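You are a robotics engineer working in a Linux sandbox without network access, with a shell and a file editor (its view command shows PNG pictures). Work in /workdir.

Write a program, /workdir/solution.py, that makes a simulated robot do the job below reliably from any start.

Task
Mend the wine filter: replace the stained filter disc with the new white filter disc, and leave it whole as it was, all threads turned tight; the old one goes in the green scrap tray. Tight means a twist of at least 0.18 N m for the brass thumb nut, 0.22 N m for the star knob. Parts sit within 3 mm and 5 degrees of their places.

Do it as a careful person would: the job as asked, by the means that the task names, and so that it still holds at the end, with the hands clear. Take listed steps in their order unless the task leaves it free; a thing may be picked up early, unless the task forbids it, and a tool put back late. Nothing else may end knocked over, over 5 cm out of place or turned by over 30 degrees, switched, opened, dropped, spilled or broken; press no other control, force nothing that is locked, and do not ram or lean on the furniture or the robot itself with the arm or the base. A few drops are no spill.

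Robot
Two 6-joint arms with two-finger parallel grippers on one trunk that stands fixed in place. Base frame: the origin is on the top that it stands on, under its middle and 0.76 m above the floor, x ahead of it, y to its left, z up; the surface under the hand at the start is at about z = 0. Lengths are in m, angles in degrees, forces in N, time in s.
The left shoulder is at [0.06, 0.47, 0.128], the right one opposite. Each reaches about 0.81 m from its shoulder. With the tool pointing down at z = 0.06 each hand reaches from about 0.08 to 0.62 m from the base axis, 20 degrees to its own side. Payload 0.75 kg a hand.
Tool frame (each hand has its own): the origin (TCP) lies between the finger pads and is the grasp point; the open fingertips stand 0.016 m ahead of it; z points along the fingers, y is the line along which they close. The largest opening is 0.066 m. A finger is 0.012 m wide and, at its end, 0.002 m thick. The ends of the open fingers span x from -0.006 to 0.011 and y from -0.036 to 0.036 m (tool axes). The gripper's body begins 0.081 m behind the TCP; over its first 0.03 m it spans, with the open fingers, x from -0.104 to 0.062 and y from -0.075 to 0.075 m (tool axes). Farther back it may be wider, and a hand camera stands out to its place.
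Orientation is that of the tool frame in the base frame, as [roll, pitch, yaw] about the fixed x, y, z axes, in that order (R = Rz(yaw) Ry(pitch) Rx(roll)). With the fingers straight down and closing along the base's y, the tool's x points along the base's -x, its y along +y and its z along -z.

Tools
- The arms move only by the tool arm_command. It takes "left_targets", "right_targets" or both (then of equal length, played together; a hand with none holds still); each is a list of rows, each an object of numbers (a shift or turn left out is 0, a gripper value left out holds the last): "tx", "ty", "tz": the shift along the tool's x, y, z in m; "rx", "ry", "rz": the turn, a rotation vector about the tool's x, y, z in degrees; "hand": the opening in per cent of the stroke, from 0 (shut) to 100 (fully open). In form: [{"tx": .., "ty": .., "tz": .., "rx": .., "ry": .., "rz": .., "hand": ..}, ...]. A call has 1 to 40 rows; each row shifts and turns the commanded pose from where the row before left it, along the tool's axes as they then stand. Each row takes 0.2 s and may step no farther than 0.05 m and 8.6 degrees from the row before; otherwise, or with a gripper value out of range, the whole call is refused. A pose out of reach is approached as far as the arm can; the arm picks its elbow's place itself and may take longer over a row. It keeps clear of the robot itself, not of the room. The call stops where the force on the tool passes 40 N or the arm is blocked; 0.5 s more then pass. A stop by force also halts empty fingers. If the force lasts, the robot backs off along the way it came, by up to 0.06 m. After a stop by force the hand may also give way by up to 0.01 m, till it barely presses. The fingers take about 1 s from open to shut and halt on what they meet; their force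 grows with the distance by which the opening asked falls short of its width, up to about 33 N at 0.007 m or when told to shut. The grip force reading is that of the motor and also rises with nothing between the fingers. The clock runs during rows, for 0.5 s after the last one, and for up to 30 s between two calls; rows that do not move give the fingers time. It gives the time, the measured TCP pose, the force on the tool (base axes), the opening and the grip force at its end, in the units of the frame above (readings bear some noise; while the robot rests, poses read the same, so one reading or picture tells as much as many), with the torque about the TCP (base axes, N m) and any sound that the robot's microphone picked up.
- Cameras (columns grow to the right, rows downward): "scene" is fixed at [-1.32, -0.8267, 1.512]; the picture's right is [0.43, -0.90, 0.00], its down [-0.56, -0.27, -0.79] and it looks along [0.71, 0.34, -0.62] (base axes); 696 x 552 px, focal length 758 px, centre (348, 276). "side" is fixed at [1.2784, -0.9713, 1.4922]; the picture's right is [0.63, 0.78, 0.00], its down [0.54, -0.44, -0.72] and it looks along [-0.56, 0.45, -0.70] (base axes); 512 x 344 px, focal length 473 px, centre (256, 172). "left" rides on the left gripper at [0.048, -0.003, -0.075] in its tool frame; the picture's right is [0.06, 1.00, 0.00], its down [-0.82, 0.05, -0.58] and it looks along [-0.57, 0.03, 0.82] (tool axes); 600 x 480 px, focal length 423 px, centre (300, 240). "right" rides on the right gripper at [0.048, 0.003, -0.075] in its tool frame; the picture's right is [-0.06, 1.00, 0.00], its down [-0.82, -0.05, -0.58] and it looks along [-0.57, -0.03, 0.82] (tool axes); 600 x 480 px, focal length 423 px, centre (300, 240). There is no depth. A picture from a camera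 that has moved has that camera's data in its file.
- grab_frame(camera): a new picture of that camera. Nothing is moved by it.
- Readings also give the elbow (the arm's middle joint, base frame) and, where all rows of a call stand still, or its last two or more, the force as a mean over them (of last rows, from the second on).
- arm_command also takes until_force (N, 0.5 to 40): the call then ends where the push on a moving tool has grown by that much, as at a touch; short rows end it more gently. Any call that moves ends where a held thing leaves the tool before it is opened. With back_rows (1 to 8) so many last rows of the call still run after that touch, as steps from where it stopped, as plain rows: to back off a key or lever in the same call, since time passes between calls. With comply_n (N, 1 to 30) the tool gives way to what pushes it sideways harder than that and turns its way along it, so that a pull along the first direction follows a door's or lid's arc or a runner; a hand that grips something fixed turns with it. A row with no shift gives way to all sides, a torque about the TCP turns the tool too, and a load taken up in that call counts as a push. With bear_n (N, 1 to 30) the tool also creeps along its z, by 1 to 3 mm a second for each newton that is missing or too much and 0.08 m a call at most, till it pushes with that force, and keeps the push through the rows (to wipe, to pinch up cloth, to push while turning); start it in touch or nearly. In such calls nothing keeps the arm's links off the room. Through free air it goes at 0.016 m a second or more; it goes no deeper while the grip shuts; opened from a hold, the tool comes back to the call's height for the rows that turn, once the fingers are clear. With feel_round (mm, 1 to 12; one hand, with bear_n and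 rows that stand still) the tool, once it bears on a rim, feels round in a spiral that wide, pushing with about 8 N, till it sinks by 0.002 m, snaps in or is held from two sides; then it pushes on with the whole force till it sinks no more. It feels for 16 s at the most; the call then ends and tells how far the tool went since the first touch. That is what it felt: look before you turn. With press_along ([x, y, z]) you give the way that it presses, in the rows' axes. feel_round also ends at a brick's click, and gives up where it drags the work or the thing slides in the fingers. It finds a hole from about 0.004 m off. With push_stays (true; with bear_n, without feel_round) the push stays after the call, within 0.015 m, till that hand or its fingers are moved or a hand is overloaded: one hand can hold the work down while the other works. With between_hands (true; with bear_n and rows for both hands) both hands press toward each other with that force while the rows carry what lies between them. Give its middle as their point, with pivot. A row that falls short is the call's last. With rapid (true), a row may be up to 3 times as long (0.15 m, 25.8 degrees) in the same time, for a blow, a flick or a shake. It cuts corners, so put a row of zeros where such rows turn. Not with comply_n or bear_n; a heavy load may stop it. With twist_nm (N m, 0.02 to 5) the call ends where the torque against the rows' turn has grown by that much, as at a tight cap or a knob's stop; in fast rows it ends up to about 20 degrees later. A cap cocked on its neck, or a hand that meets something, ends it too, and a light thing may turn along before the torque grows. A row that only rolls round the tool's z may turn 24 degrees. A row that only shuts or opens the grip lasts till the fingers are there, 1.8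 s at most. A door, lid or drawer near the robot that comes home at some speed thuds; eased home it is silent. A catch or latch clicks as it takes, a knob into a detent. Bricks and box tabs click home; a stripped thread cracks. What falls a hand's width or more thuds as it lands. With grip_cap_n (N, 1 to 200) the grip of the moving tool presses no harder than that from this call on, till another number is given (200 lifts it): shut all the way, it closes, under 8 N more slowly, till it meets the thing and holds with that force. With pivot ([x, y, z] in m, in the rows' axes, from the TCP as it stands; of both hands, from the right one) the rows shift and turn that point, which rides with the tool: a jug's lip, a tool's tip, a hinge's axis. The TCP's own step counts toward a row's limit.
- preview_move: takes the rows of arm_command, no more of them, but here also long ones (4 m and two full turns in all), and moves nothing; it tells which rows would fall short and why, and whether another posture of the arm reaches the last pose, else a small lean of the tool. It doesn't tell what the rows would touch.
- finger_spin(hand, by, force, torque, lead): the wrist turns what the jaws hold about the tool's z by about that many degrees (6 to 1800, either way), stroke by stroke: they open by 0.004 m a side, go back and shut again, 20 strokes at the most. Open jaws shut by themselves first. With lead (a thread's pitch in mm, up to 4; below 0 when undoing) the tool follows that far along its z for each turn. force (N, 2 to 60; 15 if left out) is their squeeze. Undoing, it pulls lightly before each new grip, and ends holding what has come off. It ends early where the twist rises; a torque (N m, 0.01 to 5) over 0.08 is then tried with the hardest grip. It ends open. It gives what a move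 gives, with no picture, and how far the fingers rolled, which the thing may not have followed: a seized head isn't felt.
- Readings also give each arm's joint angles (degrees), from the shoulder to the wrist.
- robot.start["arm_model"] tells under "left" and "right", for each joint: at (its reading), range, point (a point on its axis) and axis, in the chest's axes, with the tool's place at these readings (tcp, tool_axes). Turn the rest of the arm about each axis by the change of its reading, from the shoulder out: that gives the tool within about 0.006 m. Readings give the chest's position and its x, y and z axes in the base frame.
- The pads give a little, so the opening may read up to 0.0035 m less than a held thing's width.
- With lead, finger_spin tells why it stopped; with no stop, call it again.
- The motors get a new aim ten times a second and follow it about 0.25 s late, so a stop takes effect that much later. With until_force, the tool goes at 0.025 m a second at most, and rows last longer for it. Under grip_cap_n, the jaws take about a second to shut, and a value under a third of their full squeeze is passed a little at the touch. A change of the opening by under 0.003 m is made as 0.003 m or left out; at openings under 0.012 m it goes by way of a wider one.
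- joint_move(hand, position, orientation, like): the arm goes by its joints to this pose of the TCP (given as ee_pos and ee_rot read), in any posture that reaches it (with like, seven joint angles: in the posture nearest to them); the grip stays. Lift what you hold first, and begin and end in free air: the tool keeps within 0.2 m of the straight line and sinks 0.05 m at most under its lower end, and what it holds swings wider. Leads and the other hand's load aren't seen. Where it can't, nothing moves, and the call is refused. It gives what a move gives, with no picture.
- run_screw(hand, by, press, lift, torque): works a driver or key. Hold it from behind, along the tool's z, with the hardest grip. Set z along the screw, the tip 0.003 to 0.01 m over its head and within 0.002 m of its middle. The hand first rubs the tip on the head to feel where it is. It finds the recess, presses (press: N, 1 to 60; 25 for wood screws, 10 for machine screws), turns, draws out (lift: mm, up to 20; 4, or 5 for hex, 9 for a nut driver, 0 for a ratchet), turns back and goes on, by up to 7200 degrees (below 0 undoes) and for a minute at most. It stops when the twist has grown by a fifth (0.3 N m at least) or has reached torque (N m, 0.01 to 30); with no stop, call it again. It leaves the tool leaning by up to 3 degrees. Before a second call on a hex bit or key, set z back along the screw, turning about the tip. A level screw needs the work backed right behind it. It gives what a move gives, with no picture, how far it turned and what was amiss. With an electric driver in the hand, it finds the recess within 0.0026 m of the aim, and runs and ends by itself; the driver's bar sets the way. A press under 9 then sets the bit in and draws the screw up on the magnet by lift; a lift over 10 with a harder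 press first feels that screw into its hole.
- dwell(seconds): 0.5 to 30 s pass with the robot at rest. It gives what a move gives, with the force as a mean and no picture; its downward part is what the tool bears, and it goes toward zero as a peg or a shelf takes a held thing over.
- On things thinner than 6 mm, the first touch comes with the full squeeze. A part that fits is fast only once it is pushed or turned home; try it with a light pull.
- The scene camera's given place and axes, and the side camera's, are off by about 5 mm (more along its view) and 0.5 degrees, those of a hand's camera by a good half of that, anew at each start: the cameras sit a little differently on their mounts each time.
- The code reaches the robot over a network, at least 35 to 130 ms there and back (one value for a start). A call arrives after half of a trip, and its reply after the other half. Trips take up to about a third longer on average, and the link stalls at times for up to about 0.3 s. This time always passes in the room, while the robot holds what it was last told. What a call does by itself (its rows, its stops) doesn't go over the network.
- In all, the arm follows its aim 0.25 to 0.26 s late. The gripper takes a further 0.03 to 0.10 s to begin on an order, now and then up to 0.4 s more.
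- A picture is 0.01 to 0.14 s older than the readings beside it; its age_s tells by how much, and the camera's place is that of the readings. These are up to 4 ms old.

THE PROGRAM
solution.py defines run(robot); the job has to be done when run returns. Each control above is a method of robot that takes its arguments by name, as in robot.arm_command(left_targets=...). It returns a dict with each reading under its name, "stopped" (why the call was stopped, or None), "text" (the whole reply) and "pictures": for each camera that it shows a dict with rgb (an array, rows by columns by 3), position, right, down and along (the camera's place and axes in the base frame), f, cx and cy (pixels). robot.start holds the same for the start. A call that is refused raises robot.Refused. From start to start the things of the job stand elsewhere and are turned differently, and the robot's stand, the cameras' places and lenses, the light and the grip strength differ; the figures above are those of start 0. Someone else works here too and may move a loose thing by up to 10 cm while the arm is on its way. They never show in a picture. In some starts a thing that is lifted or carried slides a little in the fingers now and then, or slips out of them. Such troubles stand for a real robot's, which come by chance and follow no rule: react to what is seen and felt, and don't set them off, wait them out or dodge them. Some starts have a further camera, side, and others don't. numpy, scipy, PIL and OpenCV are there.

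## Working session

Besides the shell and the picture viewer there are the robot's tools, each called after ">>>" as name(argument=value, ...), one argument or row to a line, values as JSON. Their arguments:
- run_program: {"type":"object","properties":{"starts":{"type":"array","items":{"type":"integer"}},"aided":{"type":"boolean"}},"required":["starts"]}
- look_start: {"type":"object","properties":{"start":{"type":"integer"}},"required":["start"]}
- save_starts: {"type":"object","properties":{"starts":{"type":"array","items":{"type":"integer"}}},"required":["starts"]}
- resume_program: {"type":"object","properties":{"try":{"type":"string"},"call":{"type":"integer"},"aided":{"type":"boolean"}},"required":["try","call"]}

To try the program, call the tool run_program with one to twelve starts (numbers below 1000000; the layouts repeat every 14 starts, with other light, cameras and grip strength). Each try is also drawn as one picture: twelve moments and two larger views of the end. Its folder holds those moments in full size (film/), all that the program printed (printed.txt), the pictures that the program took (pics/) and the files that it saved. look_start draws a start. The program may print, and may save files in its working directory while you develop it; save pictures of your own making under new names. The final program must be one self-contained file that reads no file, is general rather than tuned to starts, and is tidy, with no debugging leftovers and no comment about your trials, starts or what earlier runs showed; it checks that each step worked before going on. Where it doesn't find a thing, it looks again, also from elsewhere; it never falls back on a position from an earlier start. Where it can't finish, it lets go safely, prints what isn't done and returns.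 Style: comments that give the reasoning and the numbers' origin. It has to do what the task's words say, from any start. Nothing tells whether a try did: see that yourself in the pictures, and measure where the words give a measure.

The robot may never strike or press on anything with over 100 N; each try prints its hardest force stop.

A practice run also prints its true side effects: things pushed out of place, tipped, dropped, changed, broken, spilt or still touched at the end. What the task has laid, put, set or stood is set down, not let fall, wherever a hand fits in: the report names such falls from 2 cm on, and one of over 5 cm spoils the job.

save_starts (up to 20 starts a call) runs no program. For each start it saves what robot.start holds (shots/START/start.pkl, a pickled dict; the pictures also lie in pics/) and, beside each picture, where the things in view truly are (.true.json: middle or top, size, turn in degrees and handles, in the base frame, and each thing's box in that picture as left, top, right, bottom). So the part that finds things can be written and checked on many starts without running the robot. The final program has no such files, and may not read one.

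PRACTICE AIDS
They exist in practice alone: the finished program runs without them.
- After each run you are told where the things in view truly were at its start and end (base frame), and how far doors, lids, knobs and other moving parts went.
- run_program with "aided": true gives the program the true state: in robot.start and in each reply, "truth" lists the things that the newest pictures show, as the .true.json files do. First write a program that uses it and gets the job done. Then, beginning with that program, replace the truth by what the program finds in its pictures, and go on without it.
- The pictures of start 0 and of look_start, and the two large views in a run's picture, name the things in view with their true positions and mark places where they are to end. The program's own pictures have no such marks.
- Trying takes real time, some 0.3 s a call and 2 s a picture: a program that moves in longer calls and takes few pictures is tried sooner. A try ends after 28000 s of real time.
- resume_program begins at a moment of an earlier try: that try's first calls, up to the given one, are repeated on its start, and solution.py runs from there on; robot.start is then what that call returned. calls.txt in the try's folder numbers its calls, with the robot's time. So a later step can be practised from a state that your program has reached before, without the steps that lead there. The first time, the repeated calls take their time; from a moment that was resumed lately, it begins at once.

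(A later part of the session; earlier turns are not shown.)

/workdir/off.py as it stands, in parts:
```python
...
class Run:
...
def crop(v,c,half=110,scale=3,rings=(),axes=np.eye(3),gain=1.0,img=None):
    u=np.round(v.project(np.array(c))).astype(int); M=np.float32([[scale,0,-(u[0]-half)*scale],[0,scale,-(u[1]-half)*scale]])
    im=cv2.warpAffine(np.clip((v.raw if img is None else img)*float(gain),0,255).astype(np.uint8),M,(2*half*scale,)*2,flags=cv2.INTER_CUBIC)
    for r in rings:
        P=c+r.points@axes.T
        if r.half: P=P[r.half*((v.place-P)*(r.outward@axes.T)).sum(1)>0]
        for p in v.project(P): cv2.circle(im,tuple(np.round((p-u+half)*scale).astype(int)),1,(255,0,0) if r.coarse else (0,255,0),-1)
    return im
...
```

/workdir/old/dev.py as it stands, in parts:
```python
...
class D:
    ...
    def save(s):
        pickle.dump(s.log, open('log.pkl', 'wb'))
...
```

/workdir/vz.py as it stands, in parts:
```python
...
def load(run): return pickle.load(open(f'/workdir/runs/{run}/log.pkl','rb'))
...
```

```bash
cd /workdir && cat src/b_arm.py
```

```text
class Failed(Exception):
    """A step can't be done."""


class Slipped(Failed):
    """The held part has left the fingers."""


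def finger_edges(opening):
    """Three straight edges of each finger's outline in the tool frame, each with the side that the finger is on."""
    along = np.linspace(0, 1, 20)[:, None]
    for side in (-1, 1):
        y = side * opening / 2
        yield np.array([0.0070, y, 0.016]) + along * [-0.007, 0, 0], side
        yield np.array([-0.0014, y, 0.016]) + (0.003 + 0.037 * along) * [-0.355, side * 0.10, -1], side
        yield np.array([0.0084, y + side * 0.0021, 0.016]) + (0.003 + 0.02 * along) * [0.20, side * 0.435, -1], -side


def orthogonal(matrix):
    u, _, v = np.linalg.svd(matrix)
    return u @ v


class Arm:
    WRIST, REACH = 0.2, 0.6

    def __init__(self, robot, side):
        self.robot, self.side = robot, side
        start = robot.start
        model, chest, picture = start["arm_model"][side], np.array(start["chest position"]), start["pictures"][side]
        self.live = [j for j, axis in enumerate(model["axis"]) if any(axis)]
        self.model_axes, self.model_tcp = orthogonal(np.array(model["tool_axes"]).T), np.array(model["tcp"]) + chest
        self.sense = np.r_[np.ones(5), -np.sign(model["axis"][self.live[5]] @ self.model_axes[:, 2])]
        self.joint_axes = unit(np.array(model["axis"])[self.live]) * self.sense[:, None]
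        self.joint_points = np.array(model["point"])[self.live] + chest
        self.q_model = np.array(model["at"])[self.live] * self.sense * RAD
        self.limits = np.array(model["range"])[self.live] * self.sense[:, None] * RAD
        self.shoulder = self.joint_points[1]
        self.inward = -np.sign(self.shoulder[1])
        self.errors = np.zeros(14)
        self.leads = np.array([[0.3, -0.3, 0.0, 0.2, 0.3, 0.3], [-0.3, -1.8, -1.1, -0.2, -0.3, -0.3]]) * RAD
        self.load = None
        self.read(start)
        self.q_told = self.q
        tcp, axes, _ = self.fk(self.q)
        self.camera_axes = orthogonal(axes.T @ np.array([picture["right"], picture["down"], picture["along"]]).T)
        self.camera_place = axes.T @ (picture["position"] - tcp)
        self.grey = table_colour(picture["rgb"])
        self.mark_fingers(picture)

    def fk(self, q):
        """TCP, tool axes and Jacobian of the arm model at joint angles q."""
        axes, shift, ways, points = np.eye(3), np.zeros(3), [], []
        for way, point, angle in zip(self.joint_axes, self.joint_points, q - self.q_model):
            ways.append(axes @ way)
            points.append(axes @ point + shift)
            step = turn(way * angle)
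            axes, shift = axes @ step, shift + axes @ (point - step @ point)
        tcp = axes @ self.model_tcp + shift
        return tcp, axes @ self.model_axes, np.r_[np.cross(ways, tcp - np.array(points)).T, np.array(ways).T]

    def ik(self, tcp, axes, q):
        for _ in range(40):
            now, now_axes, jacobian = self.fk(q)
            miss = np.r_[tcp - now, turn_of(axes @ now_axes.T)]
            if np.abs(miss).max() < 2e-5:
                return q
            step = np.linalg.solve(jacobian.T @ jacobian + 1e-6 * np.eye(6), jacobian.T @ miss)
            q = q + step * min(1, 0.3 / np.abs(step).max())
        return None

    def read(self, reply):
        q = np.array(reply[self.side + "_joint angles"])[self.live] * self.sense * RAD
        axes = Rotation.from_euler("xyz", reply[self.side + "_ee_rot"], degrees=True).as_matrix()
        fine = self.ik(np.array(reply[self.side + "_ee_pos"]), axes, q)
        self.q = q if fine is None else fine
        self.opening = reply[self.side + "_grip_width"]
        self.twist = reply[self.side + "_ft_torque"][2]

    def pose(self, q=None, errors=None):
        """Where the TCP and the tool axes truly are."""
        q, errors = self.q if q is None else q, self.errors if errors is None else errors
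        tcp, axes, _ = self.fk(q + errors[:6])
        return tcp + errors[6:9], axes

    @property
    def tcp(self):
        return self.pose()[0]

    @property
    def axes(self):
        return self.pose()[1]

    def joints_for(self, tcp, axes, near):
        q = self.ik(tcp - self.errors[6:9], axes, near + self.errors[:6])
        if q is not None:
            q = q - self.errors[:6]
            allowed = np.clip(q, self.limits.min(axis=1) + 3 * RAD, self.limits.max(axis=1) - 3 * RAD)
            if np.abs(q - allowed).max() < 8 * RAD:
                return allowed
        raise Failed("a pose is out of the %s arm's reach" % self.side)

    def bearing(self, place):
        return np.arctan2(*(place - self.shoulder)[1::-1])

    def down(self, place, spin=0.0):
        """Tool axes at place, fingers down; spin 0 has the camera looking away from the shoulder."""
        return turn(UP * (self.bearing(place) + spin)) @ np.diag([-1.0, 1.0, -1.0])

    def spin(self, place, axes):
        closing = turn(-UP * self.bearing(place)) @ axes[:, 1]
        return np.arctan2(-closing[0], closing[1])

    def in_reach(self, tcp, axes):
        """tcp, drawn toward the shoulder as far as the arm's length asks."""
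        wrist = tcp - self.errors[6:9] - self.WRIST * axes[:, 2] - self.shoulder
        beyond = np.hypot(*wrist[:2]) - np.sqrt(self.REACH ** 2 - wrist[2] ** 2)
        return tcp - unit(wrist * LEVEL) * max(beyond, 0)

    # The camera and the calibration

    def mount(self, errors):
        return self.camera_place + errors[9:12], turn([errors[12], errors[13], 0]) @ self.camera_axes

    def camera(self, q=None, errors=None):
        tcp, axes = self.pose(q, errors)
        place, own_axes = self.mount(self.errors if errors is None else errors)
        return tcp + axes @ place, axes @ own_axes

    def mark_fingers(self, picture):
        """Find where the camera sits on the hand from the outline of the open fingers."""
        view = View(picture, np.full(3, 120.0), None, None)
        view.channel["light"] = np.minimum(view.channel["colour"].max(axis=2), 1)
        for width in (30, 20, 10, 4, 2):
            view.place, view.axes = self.mount(self.errors)
            marks = []
            for points, sign in finger_edges(self.opening):
                pixels = view.project(points)
                tangent = unit(pixels[-1] - pixels[0])
                normals = np.tile([-tangent[1], tangent[0]], (len(points), 1))
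                offset, step, _ = view.edges(pixels, normals, "light", sign, width)
                use = step > 0.1
                marks.append((points[use], (pixels + offset[:, None] * normals)[use], normals[use]))
            self.own_view, self.finger_marks = view, [np.concatenate(column) for column in zip(*marks)]
            self.errors[9:12] = least_squares(lambda x: self.finger_misses(np.r_[np.zeros(9), x, 0, 0]), self.errors[9:12],
                                              loss="cauchy", f_scale=max(0.5, width / 5), x_scale=1e-3).x
        say("marks", self.side, (np.abs(self.finger_misses(self.errors)) < 1.5).sum(), mm(self.errors[9:12]))  #D

    def own_pixels(self, points, errors):
        self.own_view.place, self.own_view.axes = self.mount(errors)
        return self.own_view.project(points)

    def finger_misses(self, errors):
        points, pixels, normals = self.finger_marks
        return ((self.own_pixels(points, errors) - pixels) * normals).sum(1)

    def look(self):
        picture = self.robot.grab_frame(camera=self.side)["pictures"][self.side]
        saw(self)  #D
        return self.view_of(picture)

    def view_of(self, picture):
        fingers = np.zeros(picture["rgb"].shape[:2], np.uint8)
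        outline = np.array([[-0.0014, 0, 0.016], [0.0084, 0, 0.016], [0.0084, 0.0021, 0.016], [0.0204, 0.0282, -0.044],
                            [0.0204, 0.03, -0.058], [-0.027, 0.03, -0.058], [-0.027, 0.0072, -0.056]])
        for side in (-1, 1):
            pixels = self.own_pixels((outline + [0, self.opening / 2, 0]) * [1, side, 1], self.errors)
            cv2.fillPoly(fingers, [np.round(pixels).astype(np.int32)], 1)
        place, axes = self.camera()
        return View(picture, self.grey, axes, place, cv2.dilate(fingers, np.ones((9, 9))) > 0)

    def calibrate(self, sightings):
        """Fit the errors to sightings (joint angles, top and axis in the camera's axes) of one level disc."""
        spread = np.r_[np.array([3, 2, 2, 5, 3, 5]) * RAD, [0.01] * 3, [0.004] * 3, [0.3 * RAD] * 2]

        def misses(x):
            errors, top, out = x[:14], x[14:], []
            for q, seen, axis in sightings:
                place, axes = self.camera(q, errors)
                off = seen - (top - place) @ axes
                out += [(off - 0.6 * (off @ unit(seen)) * unit(seen)) / 0.0004, (axes @ axis)[:2] / (0.25 * RAD),
                        (self.pose(q, errors)[0] - self.fk(q)[0]) / (0.008 * len(sightings) ** 0.5)]
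            return np.concatenate(out + [errors / spread, self.finger_misses(errors) / 3])

        place, axes = self.camera(sightings[-1][0])
        scale = np.r_[spread, [0.01] * 3]
        rough = least_squares(misses, np.r_[self.errors, place + axes @ sightings[-1][1]], x_scale=scale, max_nfev=8)
        fit = least_squares(misses, rough.x, loss="soft_l1", x_scale=scale, max_nfev=6)
        self.errors = fit.x[:14]
        return fit.x[14:], 0.0004 * np.abs(fit.fun[:8 * len(sightings)].reshape(-1, 8)[:, :3]).max()

    # Moving

    def rows_between(self, q, next_q):
        """The row from q to next_q, halved till it is within a row's limits (0.05 m, 8.6 degrees, 24 of roll alone)."""
        (tcp, axes, _), (next_tcp, next_axes, _) = self.fk(q), self.fk(next_q)
        shift, turning = axes.T @ (next_tcp - tcp), turn_of(axes.T @ next_axes) / RAD
        if np.linalg.norm(shift) > 0.048 or np.linalg.norm(turning) > (8.4 if np.any(q[:5] != next_q[:5]) else 23):
            return self.rows_between(q, (q + next_q) / 2) + self.rows_between((q + next_q) / 2, next_q)
        return [dict(zip(("tx", "ty", "tz", "rx", "ry", "rz"), map(float, np.r_[shift, turning])))]

    def send(self, told, hand=None, still=1, **options):
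        """Command these joint angles row by row. False if the robot stopped the call."""
        rows = []
        for q in told:
            rows += self.rows_between(self.q_told, q)
            self.q_told = q
        rows += [{} for _ in range(still)]
        if hand is not None:
            rows[0]["hand"] = hand
        for k in range(0, len(rows), 40):
            reply = self.robot.arm_command(**{self.side + "_targets": rows[k:k + 40]}, **options)
            self.read(reply)
            if reply["stopped"] or "out of reach" in reply["text"]:
                self.q_told = self.q
                break
        if self.load and ("left the tool" in reply["text"] or self.opening < self.load.width - 0.008):
            part, self.load = self.load, None
            raise Slipped("the %s slipped from the fingers" % part.name)
        return not reply["stopped"]

    def wake(self):
        """A move by joints to where the arm is: from here on the commanded angles are known."""
        self.q_told = self.q + self.leads.mean(axis=0)
        tcp, axes, _ = self.fk(self.q_told)
        like = np.zeros(7)
        like[self.live] = self.q * self.sense / RAD
        self.read(self.robot.joint_move(hand=self.side, position=tcp.tolist(), like=like.tolist(),
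                                        orientation=Rotation.from_matrix(axes).as_euler("xyz", degrees=True).tolist()))

    def follow(self, path, gain=0.6):
        """Run through wanted joint angles, each told with the lead that friction and weight need."""
        last, lead, way, told = self.q, self.q_told - self.q, np.zeros(6, int), []
        for q in path:
            moves = np.abs(q - last) > 0.02 * RAD
            way = np.where(moves, np.sign(q - last), way).astype(int)
            lead = np.where(moves, np.where(way > 0, *self.leads), lead)
            last = np.where(moves, q, last)
            told.append(last + lead)
        if not self.send(told):
            return False
        short = np.clip(last - self.q, -RAD, RAD) * gain
        self.leads += [short * (way > 0), short * (way < 0)]
        overlap = np.maximum(self.leads[1] - self.leads[0] + 0.15 * RAD, 0)
        self.leads += [overlap * (way < 0), -overlap * (way > 0)]
        return True

    def move(self, places, axes, step=0.03):
        """Straight moves through free air to one place or by way of several, kept within the arm's reach."""
        places = np.atleast_2d(places)
        change = self.spin(places[-1], axes) - self.spin(*self.pose())
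        if abs(change) > 45 * RAD:
            self.roll(np.clip(self.q[5] + change, -165 * RAD, 165 * RAD) - self.q[5])
        start, first = self.pose()
        legs = np.diff(np.r_[[start], places], axis=0)
        turning = np.argmax(apart(legs, 0))
        path = [self.q]
        for leg, place in enumerate(places):
            swing = (self.bearing(places[-1]) - self.bearing(start)) * (leg == turning)
            rest = turn_of(first.T @ turn(-UP * swing) @ axes) * (leg == turning)
            count = int(max(np.linalg.norm(legs[leg]) / step, (abs(swing) + np.linalg.norm(rest)) / (6 * RAD))) + 1
            for k in range(1, count + 1):
                way = turn(UP * swing * k / count) @ first @ turn(rest * k / count)
                path.append(self.joints_for(self.in_reach(place - legs[leg] * (1 - k / count), way), way, path[-1]))
            first = way
            path.append(path[-1])
        if not self.follow(path[1:-1]):
            self.relax()
            raise Failed("the %s hand met something" % self.side)
        say(self.side[0], "move", mm(places[-1]), "miss", mm(self.tcp - places[-1]), (turn_of(self.axes @ axes.T) / RAD).round(1))  #D

    def nudge(self, tcp, axes):
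        """One small step. The wrist joints stay put for slight errors of angle, and the big joints make up for it."""
        now, now_axes = self.pose()
        jacobian = self.fk(self.q + self.errors[:6])[2]
        step = np.linalg.solve(jacobian, np.r_[tcp - now, turn_of(axes @ now_axes.T)])
        step[3:] *= np.abs(step[3:]) > np.array([0.4, 0.2, 1.0]) * RAD
        step[:3] += np.linalg.solve(jacobian[:3, :3], tcp - now - jacobian[:3] @ step)
        count = int(np.abs(step).max() / (4 * RAD)) + 1
        done = self.follow([self.q + step * (k + 1) / count for k in range(count)])
        say("    nudge", mm(tcp), mm(self.tcp - tcp), (turn_of(self.axes @ axes.T) / RAD).round(1))  #D
        return done

    def slide(self, tcp, axes, step=0.004, give=0.011, play=0.0):
        """Straight up or down to tcp in short steps, each aimed anew. False where something is in the way."""
        way, short, free = np.sign(tcp[2] - self.tcp[2]), 0, None
        while way * (tcp[2] - self.tcp[2]) > 0.001:
            now = self.tcp
            if short == 0:
                free = self.leads.copy()
            asked = min(step, way * (tcp[2] - now[2]))
            done = self.nudge(at_height(tcp + np.clip(now - tcp, -play, play), now[2] + way * asked), axes)
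            gained = way * (self.tcp[2] - now[2])
            short = 0 if gained > min(0.6 * asked, 0.003) else short + asked - gained
            if short > give or not done:
                self.leads = free
                say("  blocked at", mm(self.tcp))  #D
                return False
        return True

    def settle(self, tcp, axes):
        near = np.array([0.0006, 0.0009, 0.0015])
        for attempt in range(10):
            if np.all(np.abs((self.tcp - tcp) @ self.axes) < near * max(1, attempt / 5)):
                return True
            self.nudge(tcp, axes)
        say("  UNSETTLED", mm(self.tcp - tcp))  #D
        return False

    def press(self, depth):
        self.follow([self.joints_for(self.tcp - UP * depth, self.axes, self.q)], gain=0)

    def relax(self):
        """Stop pushing: the middle of the leads just carries the arm's weight."""
        self.send([self.q + self.leads.mean(axis=0)])

    def roll(self, angle, rate=20, **options):
        count = int(abs(angle) / (rate * RAD)) + 1
        done = self.send([self.q_told + np.r_[np.zeros(5), angle * (k + 1) / count] for k in range(count)], **options)
        say("  roll", round(angle / RAD), "q6 %.1f lead %.2f" % (self.q[5] / RAD, (self.q_told - self.q)[5] / RAD), mm(self.tcp), "T", self.twist, self.opening)  #D
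        return done

    def shut_on(self, part):
        self.send([], hand=0)
        say("  grip", self.opening, mm(self.tcp))  #D
        self.load = part if abs(self.opening - part.width) < 0.004 else None
        return self.load is part

    def let_go(self):
        self.relax()
        self.load = None
        self.send([], hand=100)
```

```bash
cd /workdir && cat src/c_job.py
```

```text
TIPS = 0.016
ROD_TOP = 0.134
TRAVEL = 0.2
HIGH = 0.32
MAST = np.zeros(3)
STROKE = 165 * RAD


class Hand:
    """An arm at work, with what it knows of the table in its own calibrated frame."""

    def __init__(self, robot, side):
        self.arm = Arm(robot, side)
        self.foot = None
        self.places = {}
        self.hold = -UP
        self.offset = np.zeros(3)

    def down(self, place, spin=0.0):
        return self.arm.down(place, spin) @ between(self.hold, -UP)

    def lean_for(self, tcp):
        """Lean the fingers outward by as much as the arm needs to reach tcp."""
        for lean in np.arange(0, 41, 4) * RAD:
            self.hold = -np.array([np.sin(lean), 0, np.cos(lean)])
            if apart(self.arm.in_reach(tcp, self.down(tcp)), tcp) == 0:
                break
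        return lean

    def travel(self, tcp, axes, height=TRAVEL):
        """To tcp, by way of a height that clears the filter."""
        arm = self.arm
        if apart(tcp, arm.tcp) < 0.03:
            return arm.move(tcp, axes)
        if arm.tcp[2] < height - 0.01:
            arm.move(at_height(arm.tcp, height), arm.axes)
        arm.move([at_height(tcp, height), tcp] if tcp[2] < height - 0.01 else tcp, axes)

    def rest(self):
        place = at_height(self.arm.shoulder + 0.22 * toward(self.arm.inward * 10 * RAD), HIGH)
        self.travel(place, self.arm.down(place), HIGH)

    def lookouts(self, guess=None):
        """Views from a fan of high poses, the best for guess first; each with the middle of what it shows."""
        arm = self.arm
        fan = [at_height(arm.shoulder + radius * toward(arm.inward * bearing * RAD), HIGH)
               for radius in (0.25, 0.42) for bearing in (55, 80, 30, 5)]
        fan = [(place, place + 0.12 * toward(arm.bearing(place))) for place in fan if apart(place, MAST) > 0.14]
        for place, middle in fan if guess is None else sorted(fan, key=lambda pair: apart(pair[1], guess)):
            self.travel(place, arm.down(place), HIGH)
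            yield arm.look(), middle

    def look_round(self, part, z, guess=None, give=0.003, lean=0.002):
        for view, middle in self.lookouts(guess):
            fit = find(view, part, at_height(middle, z), 0.25, give, lean)
            if fit:
                yield fit.top

    def calibrate(self, part, top, views):
        arm = self.arm
        sightings = []
        for spin, back, z in views:
            heading = arm.bearing(top) - arm.inward * spin * RAD
            place = at_height(top - back * toward(heading), z)
            if apart(place, MAST) < 0.15:
                continue
            place = arm.in_reach(place, arm.down(place))
            axes = turn(UP * (heading - arm.bearing(place))) @ arm.down(place)
            if abs(arm.spin(place, axes)) > 155 * RAD:
                axes = arm.down(place, np.sign(arm.spin(place, axes)) * 155 * RAD)
            self.travel(place, axes)
            view = arm.look()
            fit = find(view, part, top, 0.06, 0.015, 0.2)
            if fit:
                sightings.append((arm.q, (fit.top - view.place) @ view.axes, fit.axis @ view.axes))
                top, worst = arm.calibrate(sightings)
                say("cal", mm(top), mm(worst), (arm.errors[:6] / RAD).round(1))  #D
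        return top if len(sightings) >= 4 and worst < 0.003 else None

    def seat(self, part):
        return self.foot + UP * part.seat

    def on_rod(self, place):
        return apart(place, self.foot) < 0.012

    def hover(self, part, top, spin=0.0):
        place = top + UP * 0.06
        if self.lean_for(at_height(top, self.over_rod(part)) if part is OLD else top + UP * 0.03):
            spin = 0.0
        self.travel(place, self.down(top, spin))
        fit = find(self.arm.look(), part, top, 0.035)
        return fit and fit.top

    def locate(self, part, spin=0.0):
        top = self.hover(part, self.places[part], spin)
        if top is None:
            for seen in self.look_round(part, self.foot[2] + part.height, self.places[part]):
                top = self.hover(part, seen, spin)
                if top is not None:
                    break
            else:
                raise Failed("the %s can't be found" % part.name)
        self.places[part] = top
        return top

    def grip_place(self, part, top):
        """The TCP's place for the deepest grip; on a thread the fingertips stay 4.5 mm clear of what lies below."""
        depth = part.depth
        if part.pitch and self.on_rod(top):
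            depth = min(depth, top[2] - self.seat(part)[2] + part.height - 0.0045)
        return top + UP * (TIPS - depth)

    def seize(self, part, top, axes):
        """From just above the part: a last look, down round it and shut."""
        arm = self.arm
        fit = find(arm.look(), part, top, 0.012)
        if not fit:
            return False
        top = self.places[part] = fit.top
        tcp = self.grip_place(part, top)
        if not arm.slide(tcp, axes) and arm.tcp[2] > tcp[2] + 0.003:
            return False
        if not arm.settle(tcp, axes):
            return False
        say("  ready", mm((arm.tcp - tcp) @ axes))  #D
        self.offset = (top - arm.tcp) @ arm.axes
        return arm.shut_on(part)

    def pick(self, part, spin=0.0):
        say("PICK", part.name)  #D
        arm = self.arm
        for _ in range(4):
            top = self.locate(part, spin)
            axes = self.down(top, 0.0 if self.lean_for(at_height(top, self.over_rod(part)) if part is OLD else top + UP * 0.03) else spin)
            self.travel(top + UP * 0.035, axes)
            if arm.slide(self.grip_place(part, top) + UP * 0.014, axes, step=0.007) and self.seize(part, top, axes):
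                return
            arm.let_go()
            arm.move(at_height(arm.tcp, top[2] + 0.06), axes)
        raise Failed("the %s can't be gripped" % part.name)

    def in_hand(self, part):
        """Measure where the held part's top lies in the tool frame; gives its axis."""
        arm = self.arm
        fit = find(arm.look(), part, arm.tcp + arm.axes @ self.offset, 0.008, 0.004, 0.1)
        if fit:
            say("held", part.name, mm((fit.top - arm.tcp) @ arm.axes), "slid", mm((fit.top - arm.tcp) @ arm.axes - self.offset), ((fit.axis @ arm.axes)[:2] / RAD).round(1), "share %.2f" % fit.share, arm.opening)  #D
            self.offset = (fit.top - arm.tcp) @ arm.axes
        return fit.axis if fit else UP

    def held_top(self):
        return self.arm.tcp + self.arm.axes @ self.offset

    def same_spin(self, place):
        """Tool axes at place with the wrist rolled as it is, short of its limits."""
        return self.down(place, np.clip(self.arm.spin(*self.arm.pose()), -155 * RAD, 155 * RAD))

    def over_rod(self, part):
        """The TCP's height at which the held part clears the rod, even after a slide."""
        return self.foot[2] + ROD_TOP + part.height + TIPS - part.depth + 0.016

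    def lift(self, part):
        """Up off the rod or the peg. Gives the height at which the part can go sideways."""
        arm = self.arm
        start, axes = arm.tcp, arm.axes
        free = min(self.over_rod(part) - 0.02, self.foot[2] + 0.16)
        if not self.on_rod(start):
            arm.slide(start + UP * 0.012, axes, step=0.007, play=0.001)
        elif start[2] < free and not arm.slide(at_height(start, free), axes, 0.012, give=0.025, play=0.001):
            raise Failed("the %s sticks on the rod" % part.name)

    def put_down(self, part, spot):
        say("PUT", part.name, mm(spot))  #D
        arm = self.arm
        axes = self.same_spin(spot)
        height, low = self.over_rod(part), spot[2] + part.height + TIPS - part.depth + 0.04
        arm.move([at_height(arm.tcp, height), at_height(spot, height), at_height(spot, low)], axes)
        self.in_hand(part)
        tcp = spot + UP * part.height - axes @ self.offset
        arm.move(tcp + UP * 0.014, axes)
        arm.slide(tcp - UP * 0.01, axes, 0.005, give=0.007)
        say("down at", mm(arm.tcp - tcp))  #D
        self.places[part] = at_height(self.held_top(), spot[2] + part.height)
        arm.let_go()
        arm.move(self.places[part] + UP * 0.06, axes)

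    def regrip(self, part, top, q6):
        arm = self.arm
        for _ in range(3):
            arm.let_go()
            arm.roll(q6 - arm.q[5])
            axes = self.down(top, arm.spin(*arm.pose()))
            arm.nudge(self.grip_place(part, top) + UP * 0.011, axes)
            if self.seize(part, top, axes):
                self.foot[:2] = self.places[part][:2]
                return self.places[part]
        raise Failed("the %s can't be gripped again" % part.name)

    def comes_up(self):
        arm = self.arm
        return arm.slide(arm.tcp + UP * 0.008, self.down(arm.tcp, arm.spin(*arm.pose())), give=0.0075, play=0.001)

    def unscrew(self, part):
        arm, top = self.arm, self.places[part]
        for stroke in range(int(part.thread / part.pitch) + 6):
            arm.press(0.004)
            angle = STROKE - arm.q[5]
            arm.roll(angle, 18)
            if self.comes_up():
                say("OFF after", stroke + 1)  #D
                return
            top = self.regrip(part, top + UP * part.pitch * angle / (2 * np.pi), -STROKE)
        raise Failed("the %s doesn't come off" % part.name)

    def thread_on(self, part):
        """Bring the held part over the rod and down it."""
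        say("FIT", part.name)  #D
        arm = self.arm
        height, axes = self.over_rod(part), self.same_spin(self.foot)
        entry = min(height, self.foot[2] + 0.195)
        arm.move([at_height(arm.tcp, height), at_height(self.foot, height), at_height(self.foot, entry)], axes)
        self.in_hand(part)
        rest = self.seat(part) + UP * part.thread
        tcp = rest - axes @ self.offset
        arm.slide(at_height(tcp, arm.tcp[2] - 0.016), axes)
        if arm.tcp[2] < tcp[2] + 0.02 or arm.slide(tcp + UP * 0.014, axes, 0.008, give=0.009, play=0.001):
            arm.slide(tcp - UP * 0.008, axes, 0.005, give=0.008, play=0.001)
        self.in_hand(part)
        say("fitted", part.name, mm(self.held_top() - rest))  #D
        if self.held_top()[2] > rest[2] + 0.004:
            raise Failed("the %s doesn't go on" % part.name)
        self.places[part] = rest

    def screw_on(self, part):
        arm, top = self.arm, self.places[part]
        friction = []
        for stroke in range(int(part.thread / part.pitch) + 6):
            arm.press(0.006)
            start = arm.q[5]
            if top[2] - self.seat(part)[2] > part.pitch + 0.0012:
                if arm.roll(-STROKE - start, 15, still=3, twist_nm=0.25):
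                    friction.append(arm.twist)
            else:
                while arm.q[5] > -STROKE + 5 * RAD:
                    twist = arm.twist - np.median(friction)
                    arm.roll(-(4 if twist > 0.05 else 15) * RAD, still=3)
                    if twist > 0.05: arm.look()  #D
                    if arm.twist - np.median(friction) > 1.5 * part.tight:
                        say("TIGHT", arm.twist, friction)  #D
                        return
            if stroke == 0 and self.comes_up():
                raise Failed("the %s's thread doesn't take" % part.name)
            top = self.regrip(part, top + UP * part.pitch * (arm.q[5] - start) / (2 * np.pi), STROKE)
        raise Failed("the %s doesn't get tight" % part.name)


def parking(hand, part, taken):
    """The free place nearest to the filter; taken holds the places and radii of what stands about."""
    room = max(part.radius + 0.01, 0.05)
    best = None
    for radius in np.arange(0.115 + room, 0.4, 0.01):
        for angle in np.arange(0, 360, 5):
            spot = hand.foot + radius * toward(angle * RAD)
            if (0.24 < apart(spot, hand.arm.shoulder) < 0.48 and apart(spot, MAST) > 0.19 and spot[0] > 0
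                    and all(apart(spot, place) > room + size for place, size in taken)):
                gap = min(apart(spot, place) - size for place, size in taken)
                if best is None or gap > best[0]:
                    best = gap, spot
        if best:
            return best[1]
    raise Failed("there is no room for the %s" % part.name)


def mend(robot):
    worker, helper = Hand(robot, "left"), Hand(robot, "right")
    for hand in (worker, helper):
        hand.arm.wake()
    helper.rest()
    for top in worker.look_round(NEW, 0.042, give=0.015, lean=0.2):
        top = worker.calibrate(NEW, top, [(50, 0.08, 0.25), (-40, 0.09, 0.2), (10, 0.06, 0.13), (70, 0.1, 0.21),
                                          (-120, 0.08, 0.21), (130, 0.15, 0.22), (135, 0.2, 0.21)])
        if top is not None:
            break
    else:
        raise Failed("the new disc can't be found")
    worker.places[NEW] = top
    table = top[2] - 0.042
    for top in worker.look_round(KNOB, table + KNOB.seat, np.array([0.2, 0, 0])):
        top = worker.hover(KNOB, top)
        if top is not None:
            break
    else:
        raise Failed("the filter can't be found")
    worker.foot = at_height(top, table)
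    taken = [(worker.places[NEW], 0.106)]
    spots = {}
    for part in (DOME, KNOB, NUT):
        spots[part] = parking(worker, part, taken)
        taken.append((spots[part], 0.095 if part is DOME else 0.04))

    for part in (KNOB, DOME, NUT):
        worker.places[part] = worker.seat(part)
        worker.pick(part, -155 * RAD if part.pitch else 0)
        worker.foot[:2] = worker.places[part][:2]
        if part.pitch:
            worker.unscrew(part)
        worker.lift(part)
        worker.put_down(part, spots[part])
    worker.rest()

    for top in helper.look_round(OLD, OLD.seat, worker.foot, give=0.015, lean=0.2):
        top = helper.calibrate(OLD, top, [(-25, 0.15, 0.27), (40, 0.1, 0.22), (0, 0.12, 0.25), (-25, 0.07, 0.19),
                                          (-55, 0.11, 0.24), (-85, 0.08, 0.21)])
        if top is not None:
            break
    else:
        raise Failed("the stained disc can't be found")
    helper.places[OLD], helper.foot = top, top - UP * OLD.seat
    for view, _ in helper.lookouts():
        tray = find_tray(view, helper.foot[2])
        if tray is not None:
            break
    else:
        raise Failed("the tray can't be found")
    helper.pick(OLD)
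    helper.lift(OLD)
    helper.put_down(OLD, tray)
    helper.arm.look()  #D
    helper.rest()

    for part in (NEW, NUT, DOME, KNOB):
        spin = 155 * RAD if part.pitch else 0
        worker.pick(part, spin)
        worker.lift(part)
        worker.thread_on(part)
        if part.pitch:
            worker.screw_on(part)
        worker.arm.let_go()
        worker.arm.move(worker.seat(part) + UP * 0.06, worker.arm.axes)
        top = worker.hover(part, worker.seat(part))
        say("SEATED", part.name, top is not None and mm(top - worker.seat(part)))  #D
    worker.rest()


def run(robot):
    robot = Proxy(robot)  #D
    try:
        mend(robot)
    except Failed as why:
        print("Not finished:", why)
        say("FAILED", why)  #D
        robot.dwell(seconds=2)  #D
    finally:  #D
        robot.finish()  #D
```

```bash
cd /workdir && cat hook.py && cat ex_drop.py && cat dg.sh && cat pv.py && cat off.py && ls runs | tail -30 && nproc && free -g
```

```text
import pickle, numpy as np
np.set_printoptions(suppress=True, precision=4, linewidth=250)
P=None
def mm(v): return (np.asarray(v)*1000).round(1)
def say(*a):
    if P is None:
        if VERBOSE: print(*a)
        return
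    with open('dbg.txt','a') as f: print('%d %.0f'%(len(P.log)-1,P.t),*a,file=f)
VERBOSE=False
def saw(arm):
    import sys
    f=sys._getframe(2); tag=f.f_code.co_name+' '+getattr(f.f_locals.get('part'),'name','')
    P.views.append((tag,arm.side,len(P.log)-1,arm.q.copy(),arm.errors.copy(),arm.opening))
    say('#',tag,changed(P.log[-1][2].get('truth')))
class Proxy:
    def __init__(s, robot):
        global P; P=s; _last.clear()
        s._r = robot; s.views = []; s.start = robot.start; s.Refused = robot.Refused; s.log = [('start', {}, robot.start)]; s.t=0
    def __getattr__(s, name):
        def call(**kw):
            r = getattr(s._r, name)(**kw); q=dict(r); s.t=r.get('t',s.t)
            q['pictures']={k:{a:b for a,b in p.items() if a!='rgb'} for k,p in r.get('pictures',{}).items()}
            s.log.append((name, kw, q))
            e=[l for l in r['text'].split('\n') if not l.startswith(('t:','left_','right_','chest','head','left joints','right joints'))]
            if name!='grab_frame' and e: say('EVENT',str(e)[:260])
            return r
        return call
    def finish(s):
        if any(r[2].get('truth') for r in s.log[:1]):
            r=s._r.grab_frame(camera='scene'); say('# end',changed(r.get('truth')))
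        pickle.dump(s.log, open('log.pkl', 'wb')); pickle.dump(s.views, open('views.pkl', 'wb'))
_last={}
def changed(truth):
    out=[]
    for t in truth or []:
        if 'centre' not in t: continue
        n=t['name'].replace('filter ','').replace('brass thumb ','').replace('star ','').replace('wine ','').replace(' disc','')
        v=(tuple(round(x*1000) for x in t['centre']),t.get('tilt'),t.get('yaw'))
        if v not in _last.setdefault(n,[]):
            _last[n]=(_last[n]+[v])[-(2 if n=='white' else 1):]; out.append('%s %s t%s y%s'%(n,*v))
    return '; '.join(out)
def restore(robot, run, start, call, foot):
    """Hands as they were at that call of an earlier run."""
    import glob, dbgsol
    d=glob.glob('/workdir/runs/%03d_start%s'%(run,start))[0]
    log,views=pickle.load(open(d+'/log.pkl','rb')),pickle.load(open(d+'/views.pkl','rb'))
    class R: start=log[0][2]
    hands=[]
    for side in ('left','right'):
        h=dbgsol.Hand(R,side); h.arm.robot=robot
        mine=[v for v in views if v[1]==side]
        if mine: h.arm.errors=mine[-1][4].copy()
        h.arm.read(robot.start); h.arm.wake(); h.foot=np.array(foot); hands.append(h)
    robot.log[0]=('start',{},log[0][2])
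    return hands
def counter(name):
    import os
    f='/workdir/%s.cnt'%name; n=int(open(f).read()) if os.path.exists(f) else 0
    open(f,'w').write(str(n+1)); return n
def truth_of(robot,name,cams=('scene','side','left')):
    for c in cams:
        try: r=robot._r.grab_frame(camera=c)
        except Exception: continue
        t=[t for t in r['truth'] if t['name'].endswith(name) and 'centre' in t and abs(t['centre'][2]-0.048)+abs(t['centre'][0]-0.245)+abs(t['centre'][1]+0.007)>0.005]
        if t: return t[0]
import sys; sys.path.insert(0,'/workdir')
from dbgsol import *
import hook
def around(h,c,part):
    arm=h.arm
    for spin in (0,70,-70,140,-140)[:3 if apart(c,MAST)>0.2 else 5]:
        heading=arm.bearing(c)+spin*RAD; place=at_height(c-0.07*toward(heading),max(c[2]+0.12,0.19 if apart(c,h.foot)<0.16 else 0.14))
        if apart(place,MAST)<0.14: continue
        axes=turn(UP*(heading-arm.bearing(place)))@arm.down(place)
        h.travel(place,axes); shot(arm,part)
def shot(arm,part): arm.look()
def drop(h,part,d,angle,name):
    arm=h.arm; z=h.over_rod(part); start=at_height(h.foot+d*toward(angle*RAD),z); axes=h.same_spin(start)
    arm.move([at_height(arm.tcp,z),start],axes); arm.load=None
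    path=[arm.q]
    for k in range(1,4): path.append(arm.joints_for(arm.in_reach(start+0.02*k*toward(angle*RAD),axes),axes,path[-1]))
    lead=arm.q_told-arm.q
    arm.send([arm.q_told]+[q+lead for q in path[1:]],hand=100); arm.robot.dwell(seconds=2)
    t=hook.truth_of(arm.robot,name); print(part.name,'d',d,angle,t and (t['centre'],t['tilt']))
    if t: around(h,np.array(t['centre'])+[-0.006,-0.004,0],part)
    return t
def run(robot):
    robot=Proxy(robot)
    try:
        held=robot.start['left_grip_width']<0.05
        n=hook.counter('knob' if held else 'rest')
        w,r=hook.restore(robot,26,3,0,[0.2389,-0.0106,0.0007])
        if held:
            w.arm.load=KNOB; drop(w,KNOB,[0.0,0.02,0.04,0.06,0.1][n%5],[45,120,60,45,45][n%5],'knob')
        else:
            w.places.update({NEW:np.array([.264,.2044,.0425]),NUT:np.array([.4062,.2797,.0157]),DOME:np.array([.0857,.1719,.0967]),KNOB:np.array([.419,.17,.0277])})
            plan=[[(DOME,0.03,120),(NUT,0.05,60),(KNOB,0.2,45),(NEW,0.1,80)],[(NUT,0.01,60),(NEW,0.02,80),(DOME,0.09,120),(KNOB,0.1,45)],[(NUT,0.03,45),(DOME,0.06,130),(NEW,0.06,70),(KNOB,0.15,45)]][n%3]
            for part,d,a in plan:
                w.pick(part); w.lift(part); drop(w,part,d,a,{NEW:'white filter disc',NUT:'nut',DOME:'dome',KNOB:'knob'}[part])
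    except Failed as e: print('failed',e)
    finally: robot.finish()
#!/bin/bash
# dg.sh RUN_startN [from-pattern] [to-pattern]
f=$(ls -d /workdir/runs/$1* | head -1)/dbg.txt; [ -d /workdir/runs/$1 ] && f=/workdir/runs/$1/dbg.txt
awk -v a="${2:-.}" -v b="${3:-ZZZZ}" '$0~a{p=1} p{print} p&&$0~b{exit}' $f | tr -s ' ' | sed 's/\[ /[/g; s/ \]/]/g; s/\[\]$//'
# pv.py COLS RUN:START:n1,n2,tagpart ...   -> v/a.png
from off import *
ims=[]
for a in sys.argv[2:]:
    run,start,keys=a.split(':'); R=Run(int(run),start or None)
    for v in R.views:
        if any((k==str(v[2]) if k.isdigit() else k in v[0]) for k in keys.split(',')):
            im=R.rgb(v[2],v[1]).copy(); cv2.putText(im,'%s %s %d'%(start,v[0],v[2]),(5,25),0,0.8,(255,0,0),2); ims.append(im)
sheet(ims,int(sys.argv[1]))
import glob,pickle,sys
from dbgsol import *
import hook
from PIL import Image
class Run:
    def __init__(s,run,start=None):
        s.dir=d=sorted(glob.glob('/workdir/runs/%03d_start%s'%(run,'*' if start is None else start)))[0]
        s.log,s.views=pickle.load(open(d+'/log.pkl','rb')),pickle.load(open(d+'/views.pkl','rb'))
        class R: start=s.log[0][2]
        s.arms={k:Arm(R,k) for k in ('left','right')}
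    def rgb(s,n,side):
        files=sorted(glob.glob(s.dir+'/pics/*.png'),key=lambda f:int(f.split('/')[-1].split('_')[0])); grabs=[i for i,l in enumerate(s.log) if l[0]=='grab_frame']
        import json; want=s.log[n][2]['pictures'][side]; f=[f for f in files if side in f and (lambda j:np.allclose(j['position'],want['position'],atol=1e-4) and np.allclose(j['right'],want['right'],atol=1e-4) and j.get('age_s')==want.get('age_s'))(json.load(open(f[:-3]+'json')))][0]
        return np.array(Image.open(f).convert('RGB'))
    def view(s,n):
        tag,side,i,q,err,op=[v for v in s.views if v[2]==n][0][:6]; a=s.arms[side]; a.q,a.errors,a.opening=q,err,op
        pic=dict(s.log[i][2]['pictures'][side]); pic['rgb']=s.rgb(i,side); v=a.view_of(pic); v.tool=a.pose(); v.truth=s.log[i][2].get('truth'); v.tag=tag; v.arm=a
        return v
def crop(v,c,half=110,scale=3,rings=(),axes=np.eye(3),gain=1.0,img=None):
    u=np.round(v.project(np.array(c))).astype(int); M=np.float32([[scale,0,-(u[0]-half)*scale],[0,scale,-(u[1]-half)*scale]])
    im=cv2.warpAffine(np.clip((v.raw if img is None else img)*float(gain),0,255).astype(np.uint8),M,(2*half*scale,)*2,flags=cv2.INTER_CUBIC)
    for r in rings:
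        P=c+r.points@axes.T
        if r.half: P=P[r.half*((v.place-P)*(r.outward@axes.T)).sum(1)>0]
        for p in v.project(P): cv2.circle(im,tuple(np.round((p-u+half)*scale).astype(int)),1,(255,0,0) if r.coarse else (0,255,0),-1)
    return im
def sheet(ims,c,name='a',width=1400):
    ims=list(ims)
    while len(ims)%c: ims.append(ims[0]*0)
    im=np.vstack([np.hstack(ims[i:i+c]) for i in range(0,len(ims),c)]); s=min(1,width/im.shape[1])
    Image.fromarray(cv2.resize(im,None,fx=s,fy=s,interpolation=cv2.INTER_AREA)).save('/workdir/v/%s.png'%name)
022_start1
022_start10
022_start3
022_start4
022_start7
023_start0
023_start3
024_start0
024_start3
025_start0
025_start3
026_start0
026_start1
026_start10
026_start12
026_start2
026_start3
026_start4
026_start5
026_start6
026_start7
026_start8
026_start9
027_start3
028_start3
029_start3
030_start3
031_start3
032_start3
033_start3
2
               total        used        free      shared  buff/cache   available
Mem:               3           0           3           0           0           3
Swap:              0           0           0
```

View /workdir/start0/pics/000_scene.png

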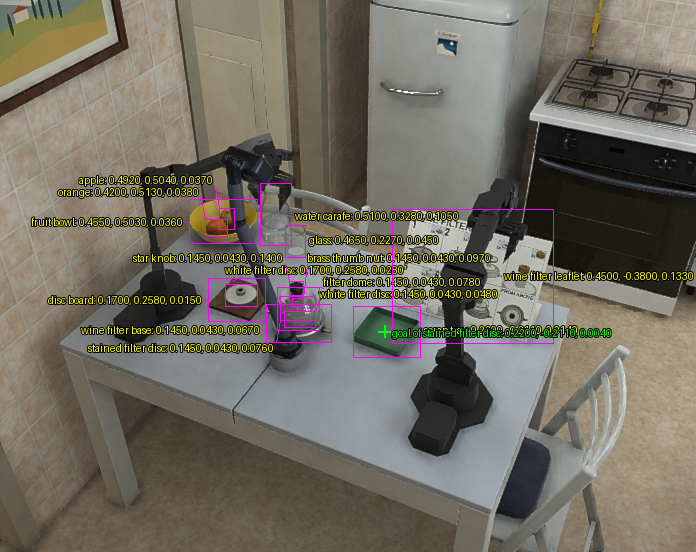

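```bash
cd /workdir && for r in 027 028 029 030 031 032 033; do echo == $r; cat runs/${r}_start3/printed.txt | head -8; grep -c "# shot" runs/${r}_start3/dbg.txt; done; python3 - <<'E'
from off import *
for r in (29,30,32,33):
    R=Run(r,3); print(r,[v[2] for v in R.views if 'shot' in v[0]],[v[0] for v in R.views if 'shot' in v[0]][::3])
E
ls runs/026_start3 runs/026_start3/film
```

```text
== 027
star knob d 0.0 45 ([0.027, 0.113, 0.02], 90)
1
== 028
star knob d 0.0 45 ([0.245, -0.007, 0.147], 0)
3
== 029
star knob d 0.02 120 ([0.099, 0.17, 0.014], 180)
4
== 030
star knob d 0.04 60 ([0.266, 0.027, 0.127], 0)
3
== 031
failed the dome can't be found
0
== 032
thumb nut d 0.01 60 ([0.26, 0.024, 0.053], 169)
new disc d 0.02 80 ([0.233, 0.034, 0.079], 62)
dome d 0.09 120 ([0.12, 0.215, 0.048], 180)
star knob d 0.1 45 ([0.47, 0.22, 0.014], 180)
12
== 033
thumb nut d 0.03 45 ([0.27, 0.016, 0.053], 11)
dome d 0.06 130 ([0.203, 0.045, 0.116], 49)
new disc d 0.06 70 ([0.365, 0.125, 0.014], 180)
star knob d 0.15 45 ([0.339, 0.04, 0.014], 180)
11
29 [9, 13, 17, 21] ['shot star knob', 'shot star knob']
30 [9, 12, 15] ['shot star knob']
32 [28, 31, 34, 54, 57, 60, 82, 86, 90, 117, 121, 125] ['shot thumb nut', 'shot new disc', 'shot dome', 'shot star knob']
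33 [28, 32, 36, 57, 60, 81, 85, 89, 148, 151, 154] ['shot thumb nut', 'shot dome', 'shot new disc', 'shot star knob']
runs/026_start3:
calls.txt
dbg.txt
film
film.png
log.pkl
pics
printed.txt
solution.py
views.pkl

runs/026_start3/film:
00_0s.png
01_37s.png
02_78s.png
03_120s.png
04_172s.png
05_242s.png
06_343s.png
07_479s.png
08_659s.png
09_770s.png
10_901s.png
11_1000s.png
```

```bash
cd /workdir && python3 pv.py 4 32:3:28,34,54,57,60,82,90,117 33:3:28,57,60,81 && python3 -c "
from PIL import Image; print(Image.open('/workdir/v/a.png').size)"
```

```text
(1400, 840)
```

View /workdir/v/a.png

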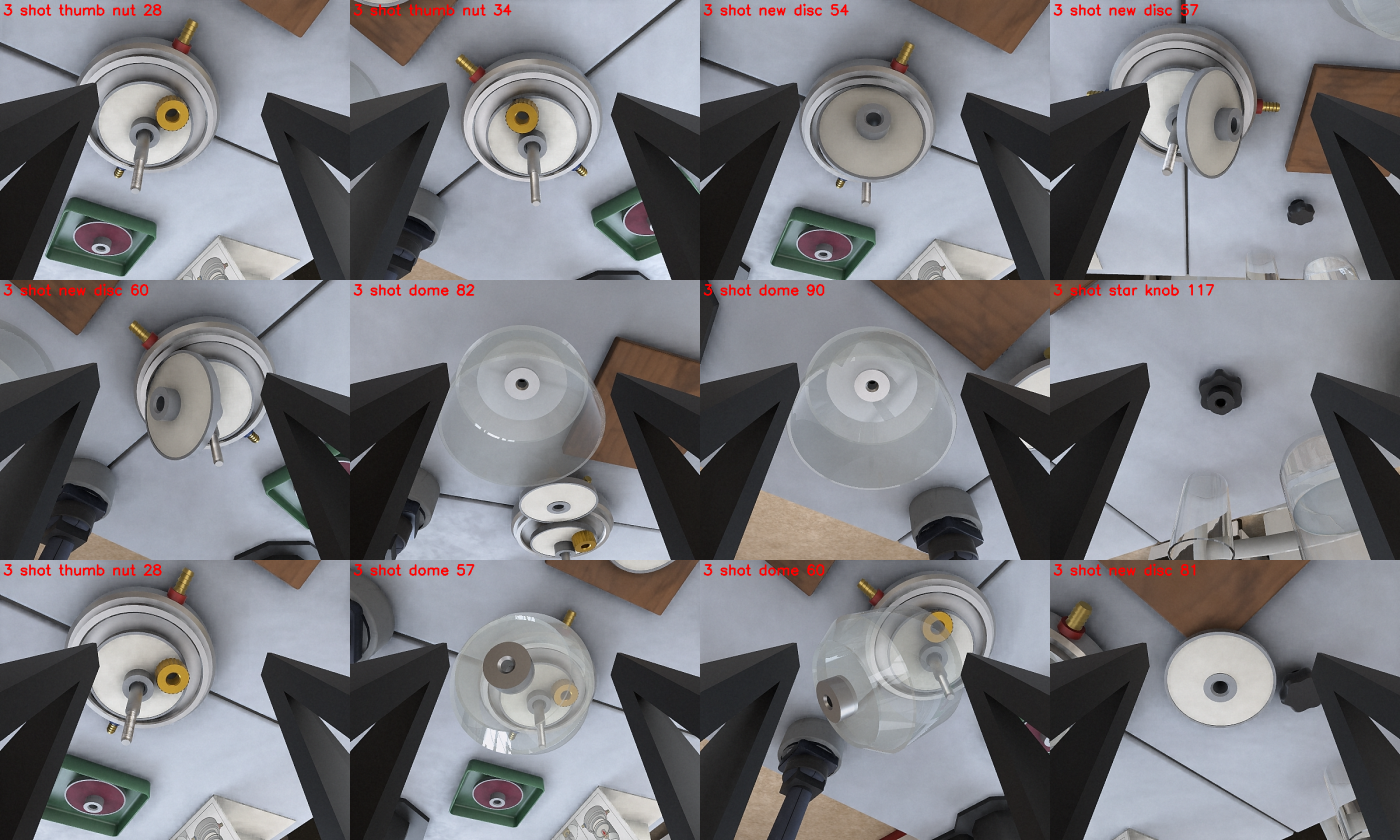

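```bash
cd /workdir && python3 - <<'E'
from PIL import Image
import glob,json,pickle,numpy as np
ims=[Image.open(f) for f in sorted(glob.glob('runs/026_start3/film/*.png'))]
print(ims[0].size)
W=Image.new('RGB',(1400,700))
for k,i in enumerate((1,3,6,9)):
    im=ims[i]; w,h=im.size
    W.paste(im.resize((700,int(700*h/w))).crop((0,60,700,410)),((k%2)*700,(k//2)*350))
W.save('v/a.png')
s=pickle.load(open('runs/026_start3/log.pkl','rb'))[0][2]
m=s['arm_model']['left']; print({k:np.round(v,3).tolist() for k,v in m.items()})
E
```

```text
(640, 400)Traceback (most recent call last):
  File "<stdin>", line 11, in <module>
    return _wrapfunc(a, 'round', decimals=decimals, out=out)
    return _wrapit(obj, method, *args, **kwds)
    result = getattr(arr, method)(*args, **kwds)
numpy._core._exceptions._UFuncOutputCastingError: Cannot cast ufunc 'multiply' output from dtype('float64') to dtype('bool') with casting rule 'same_kind'
```

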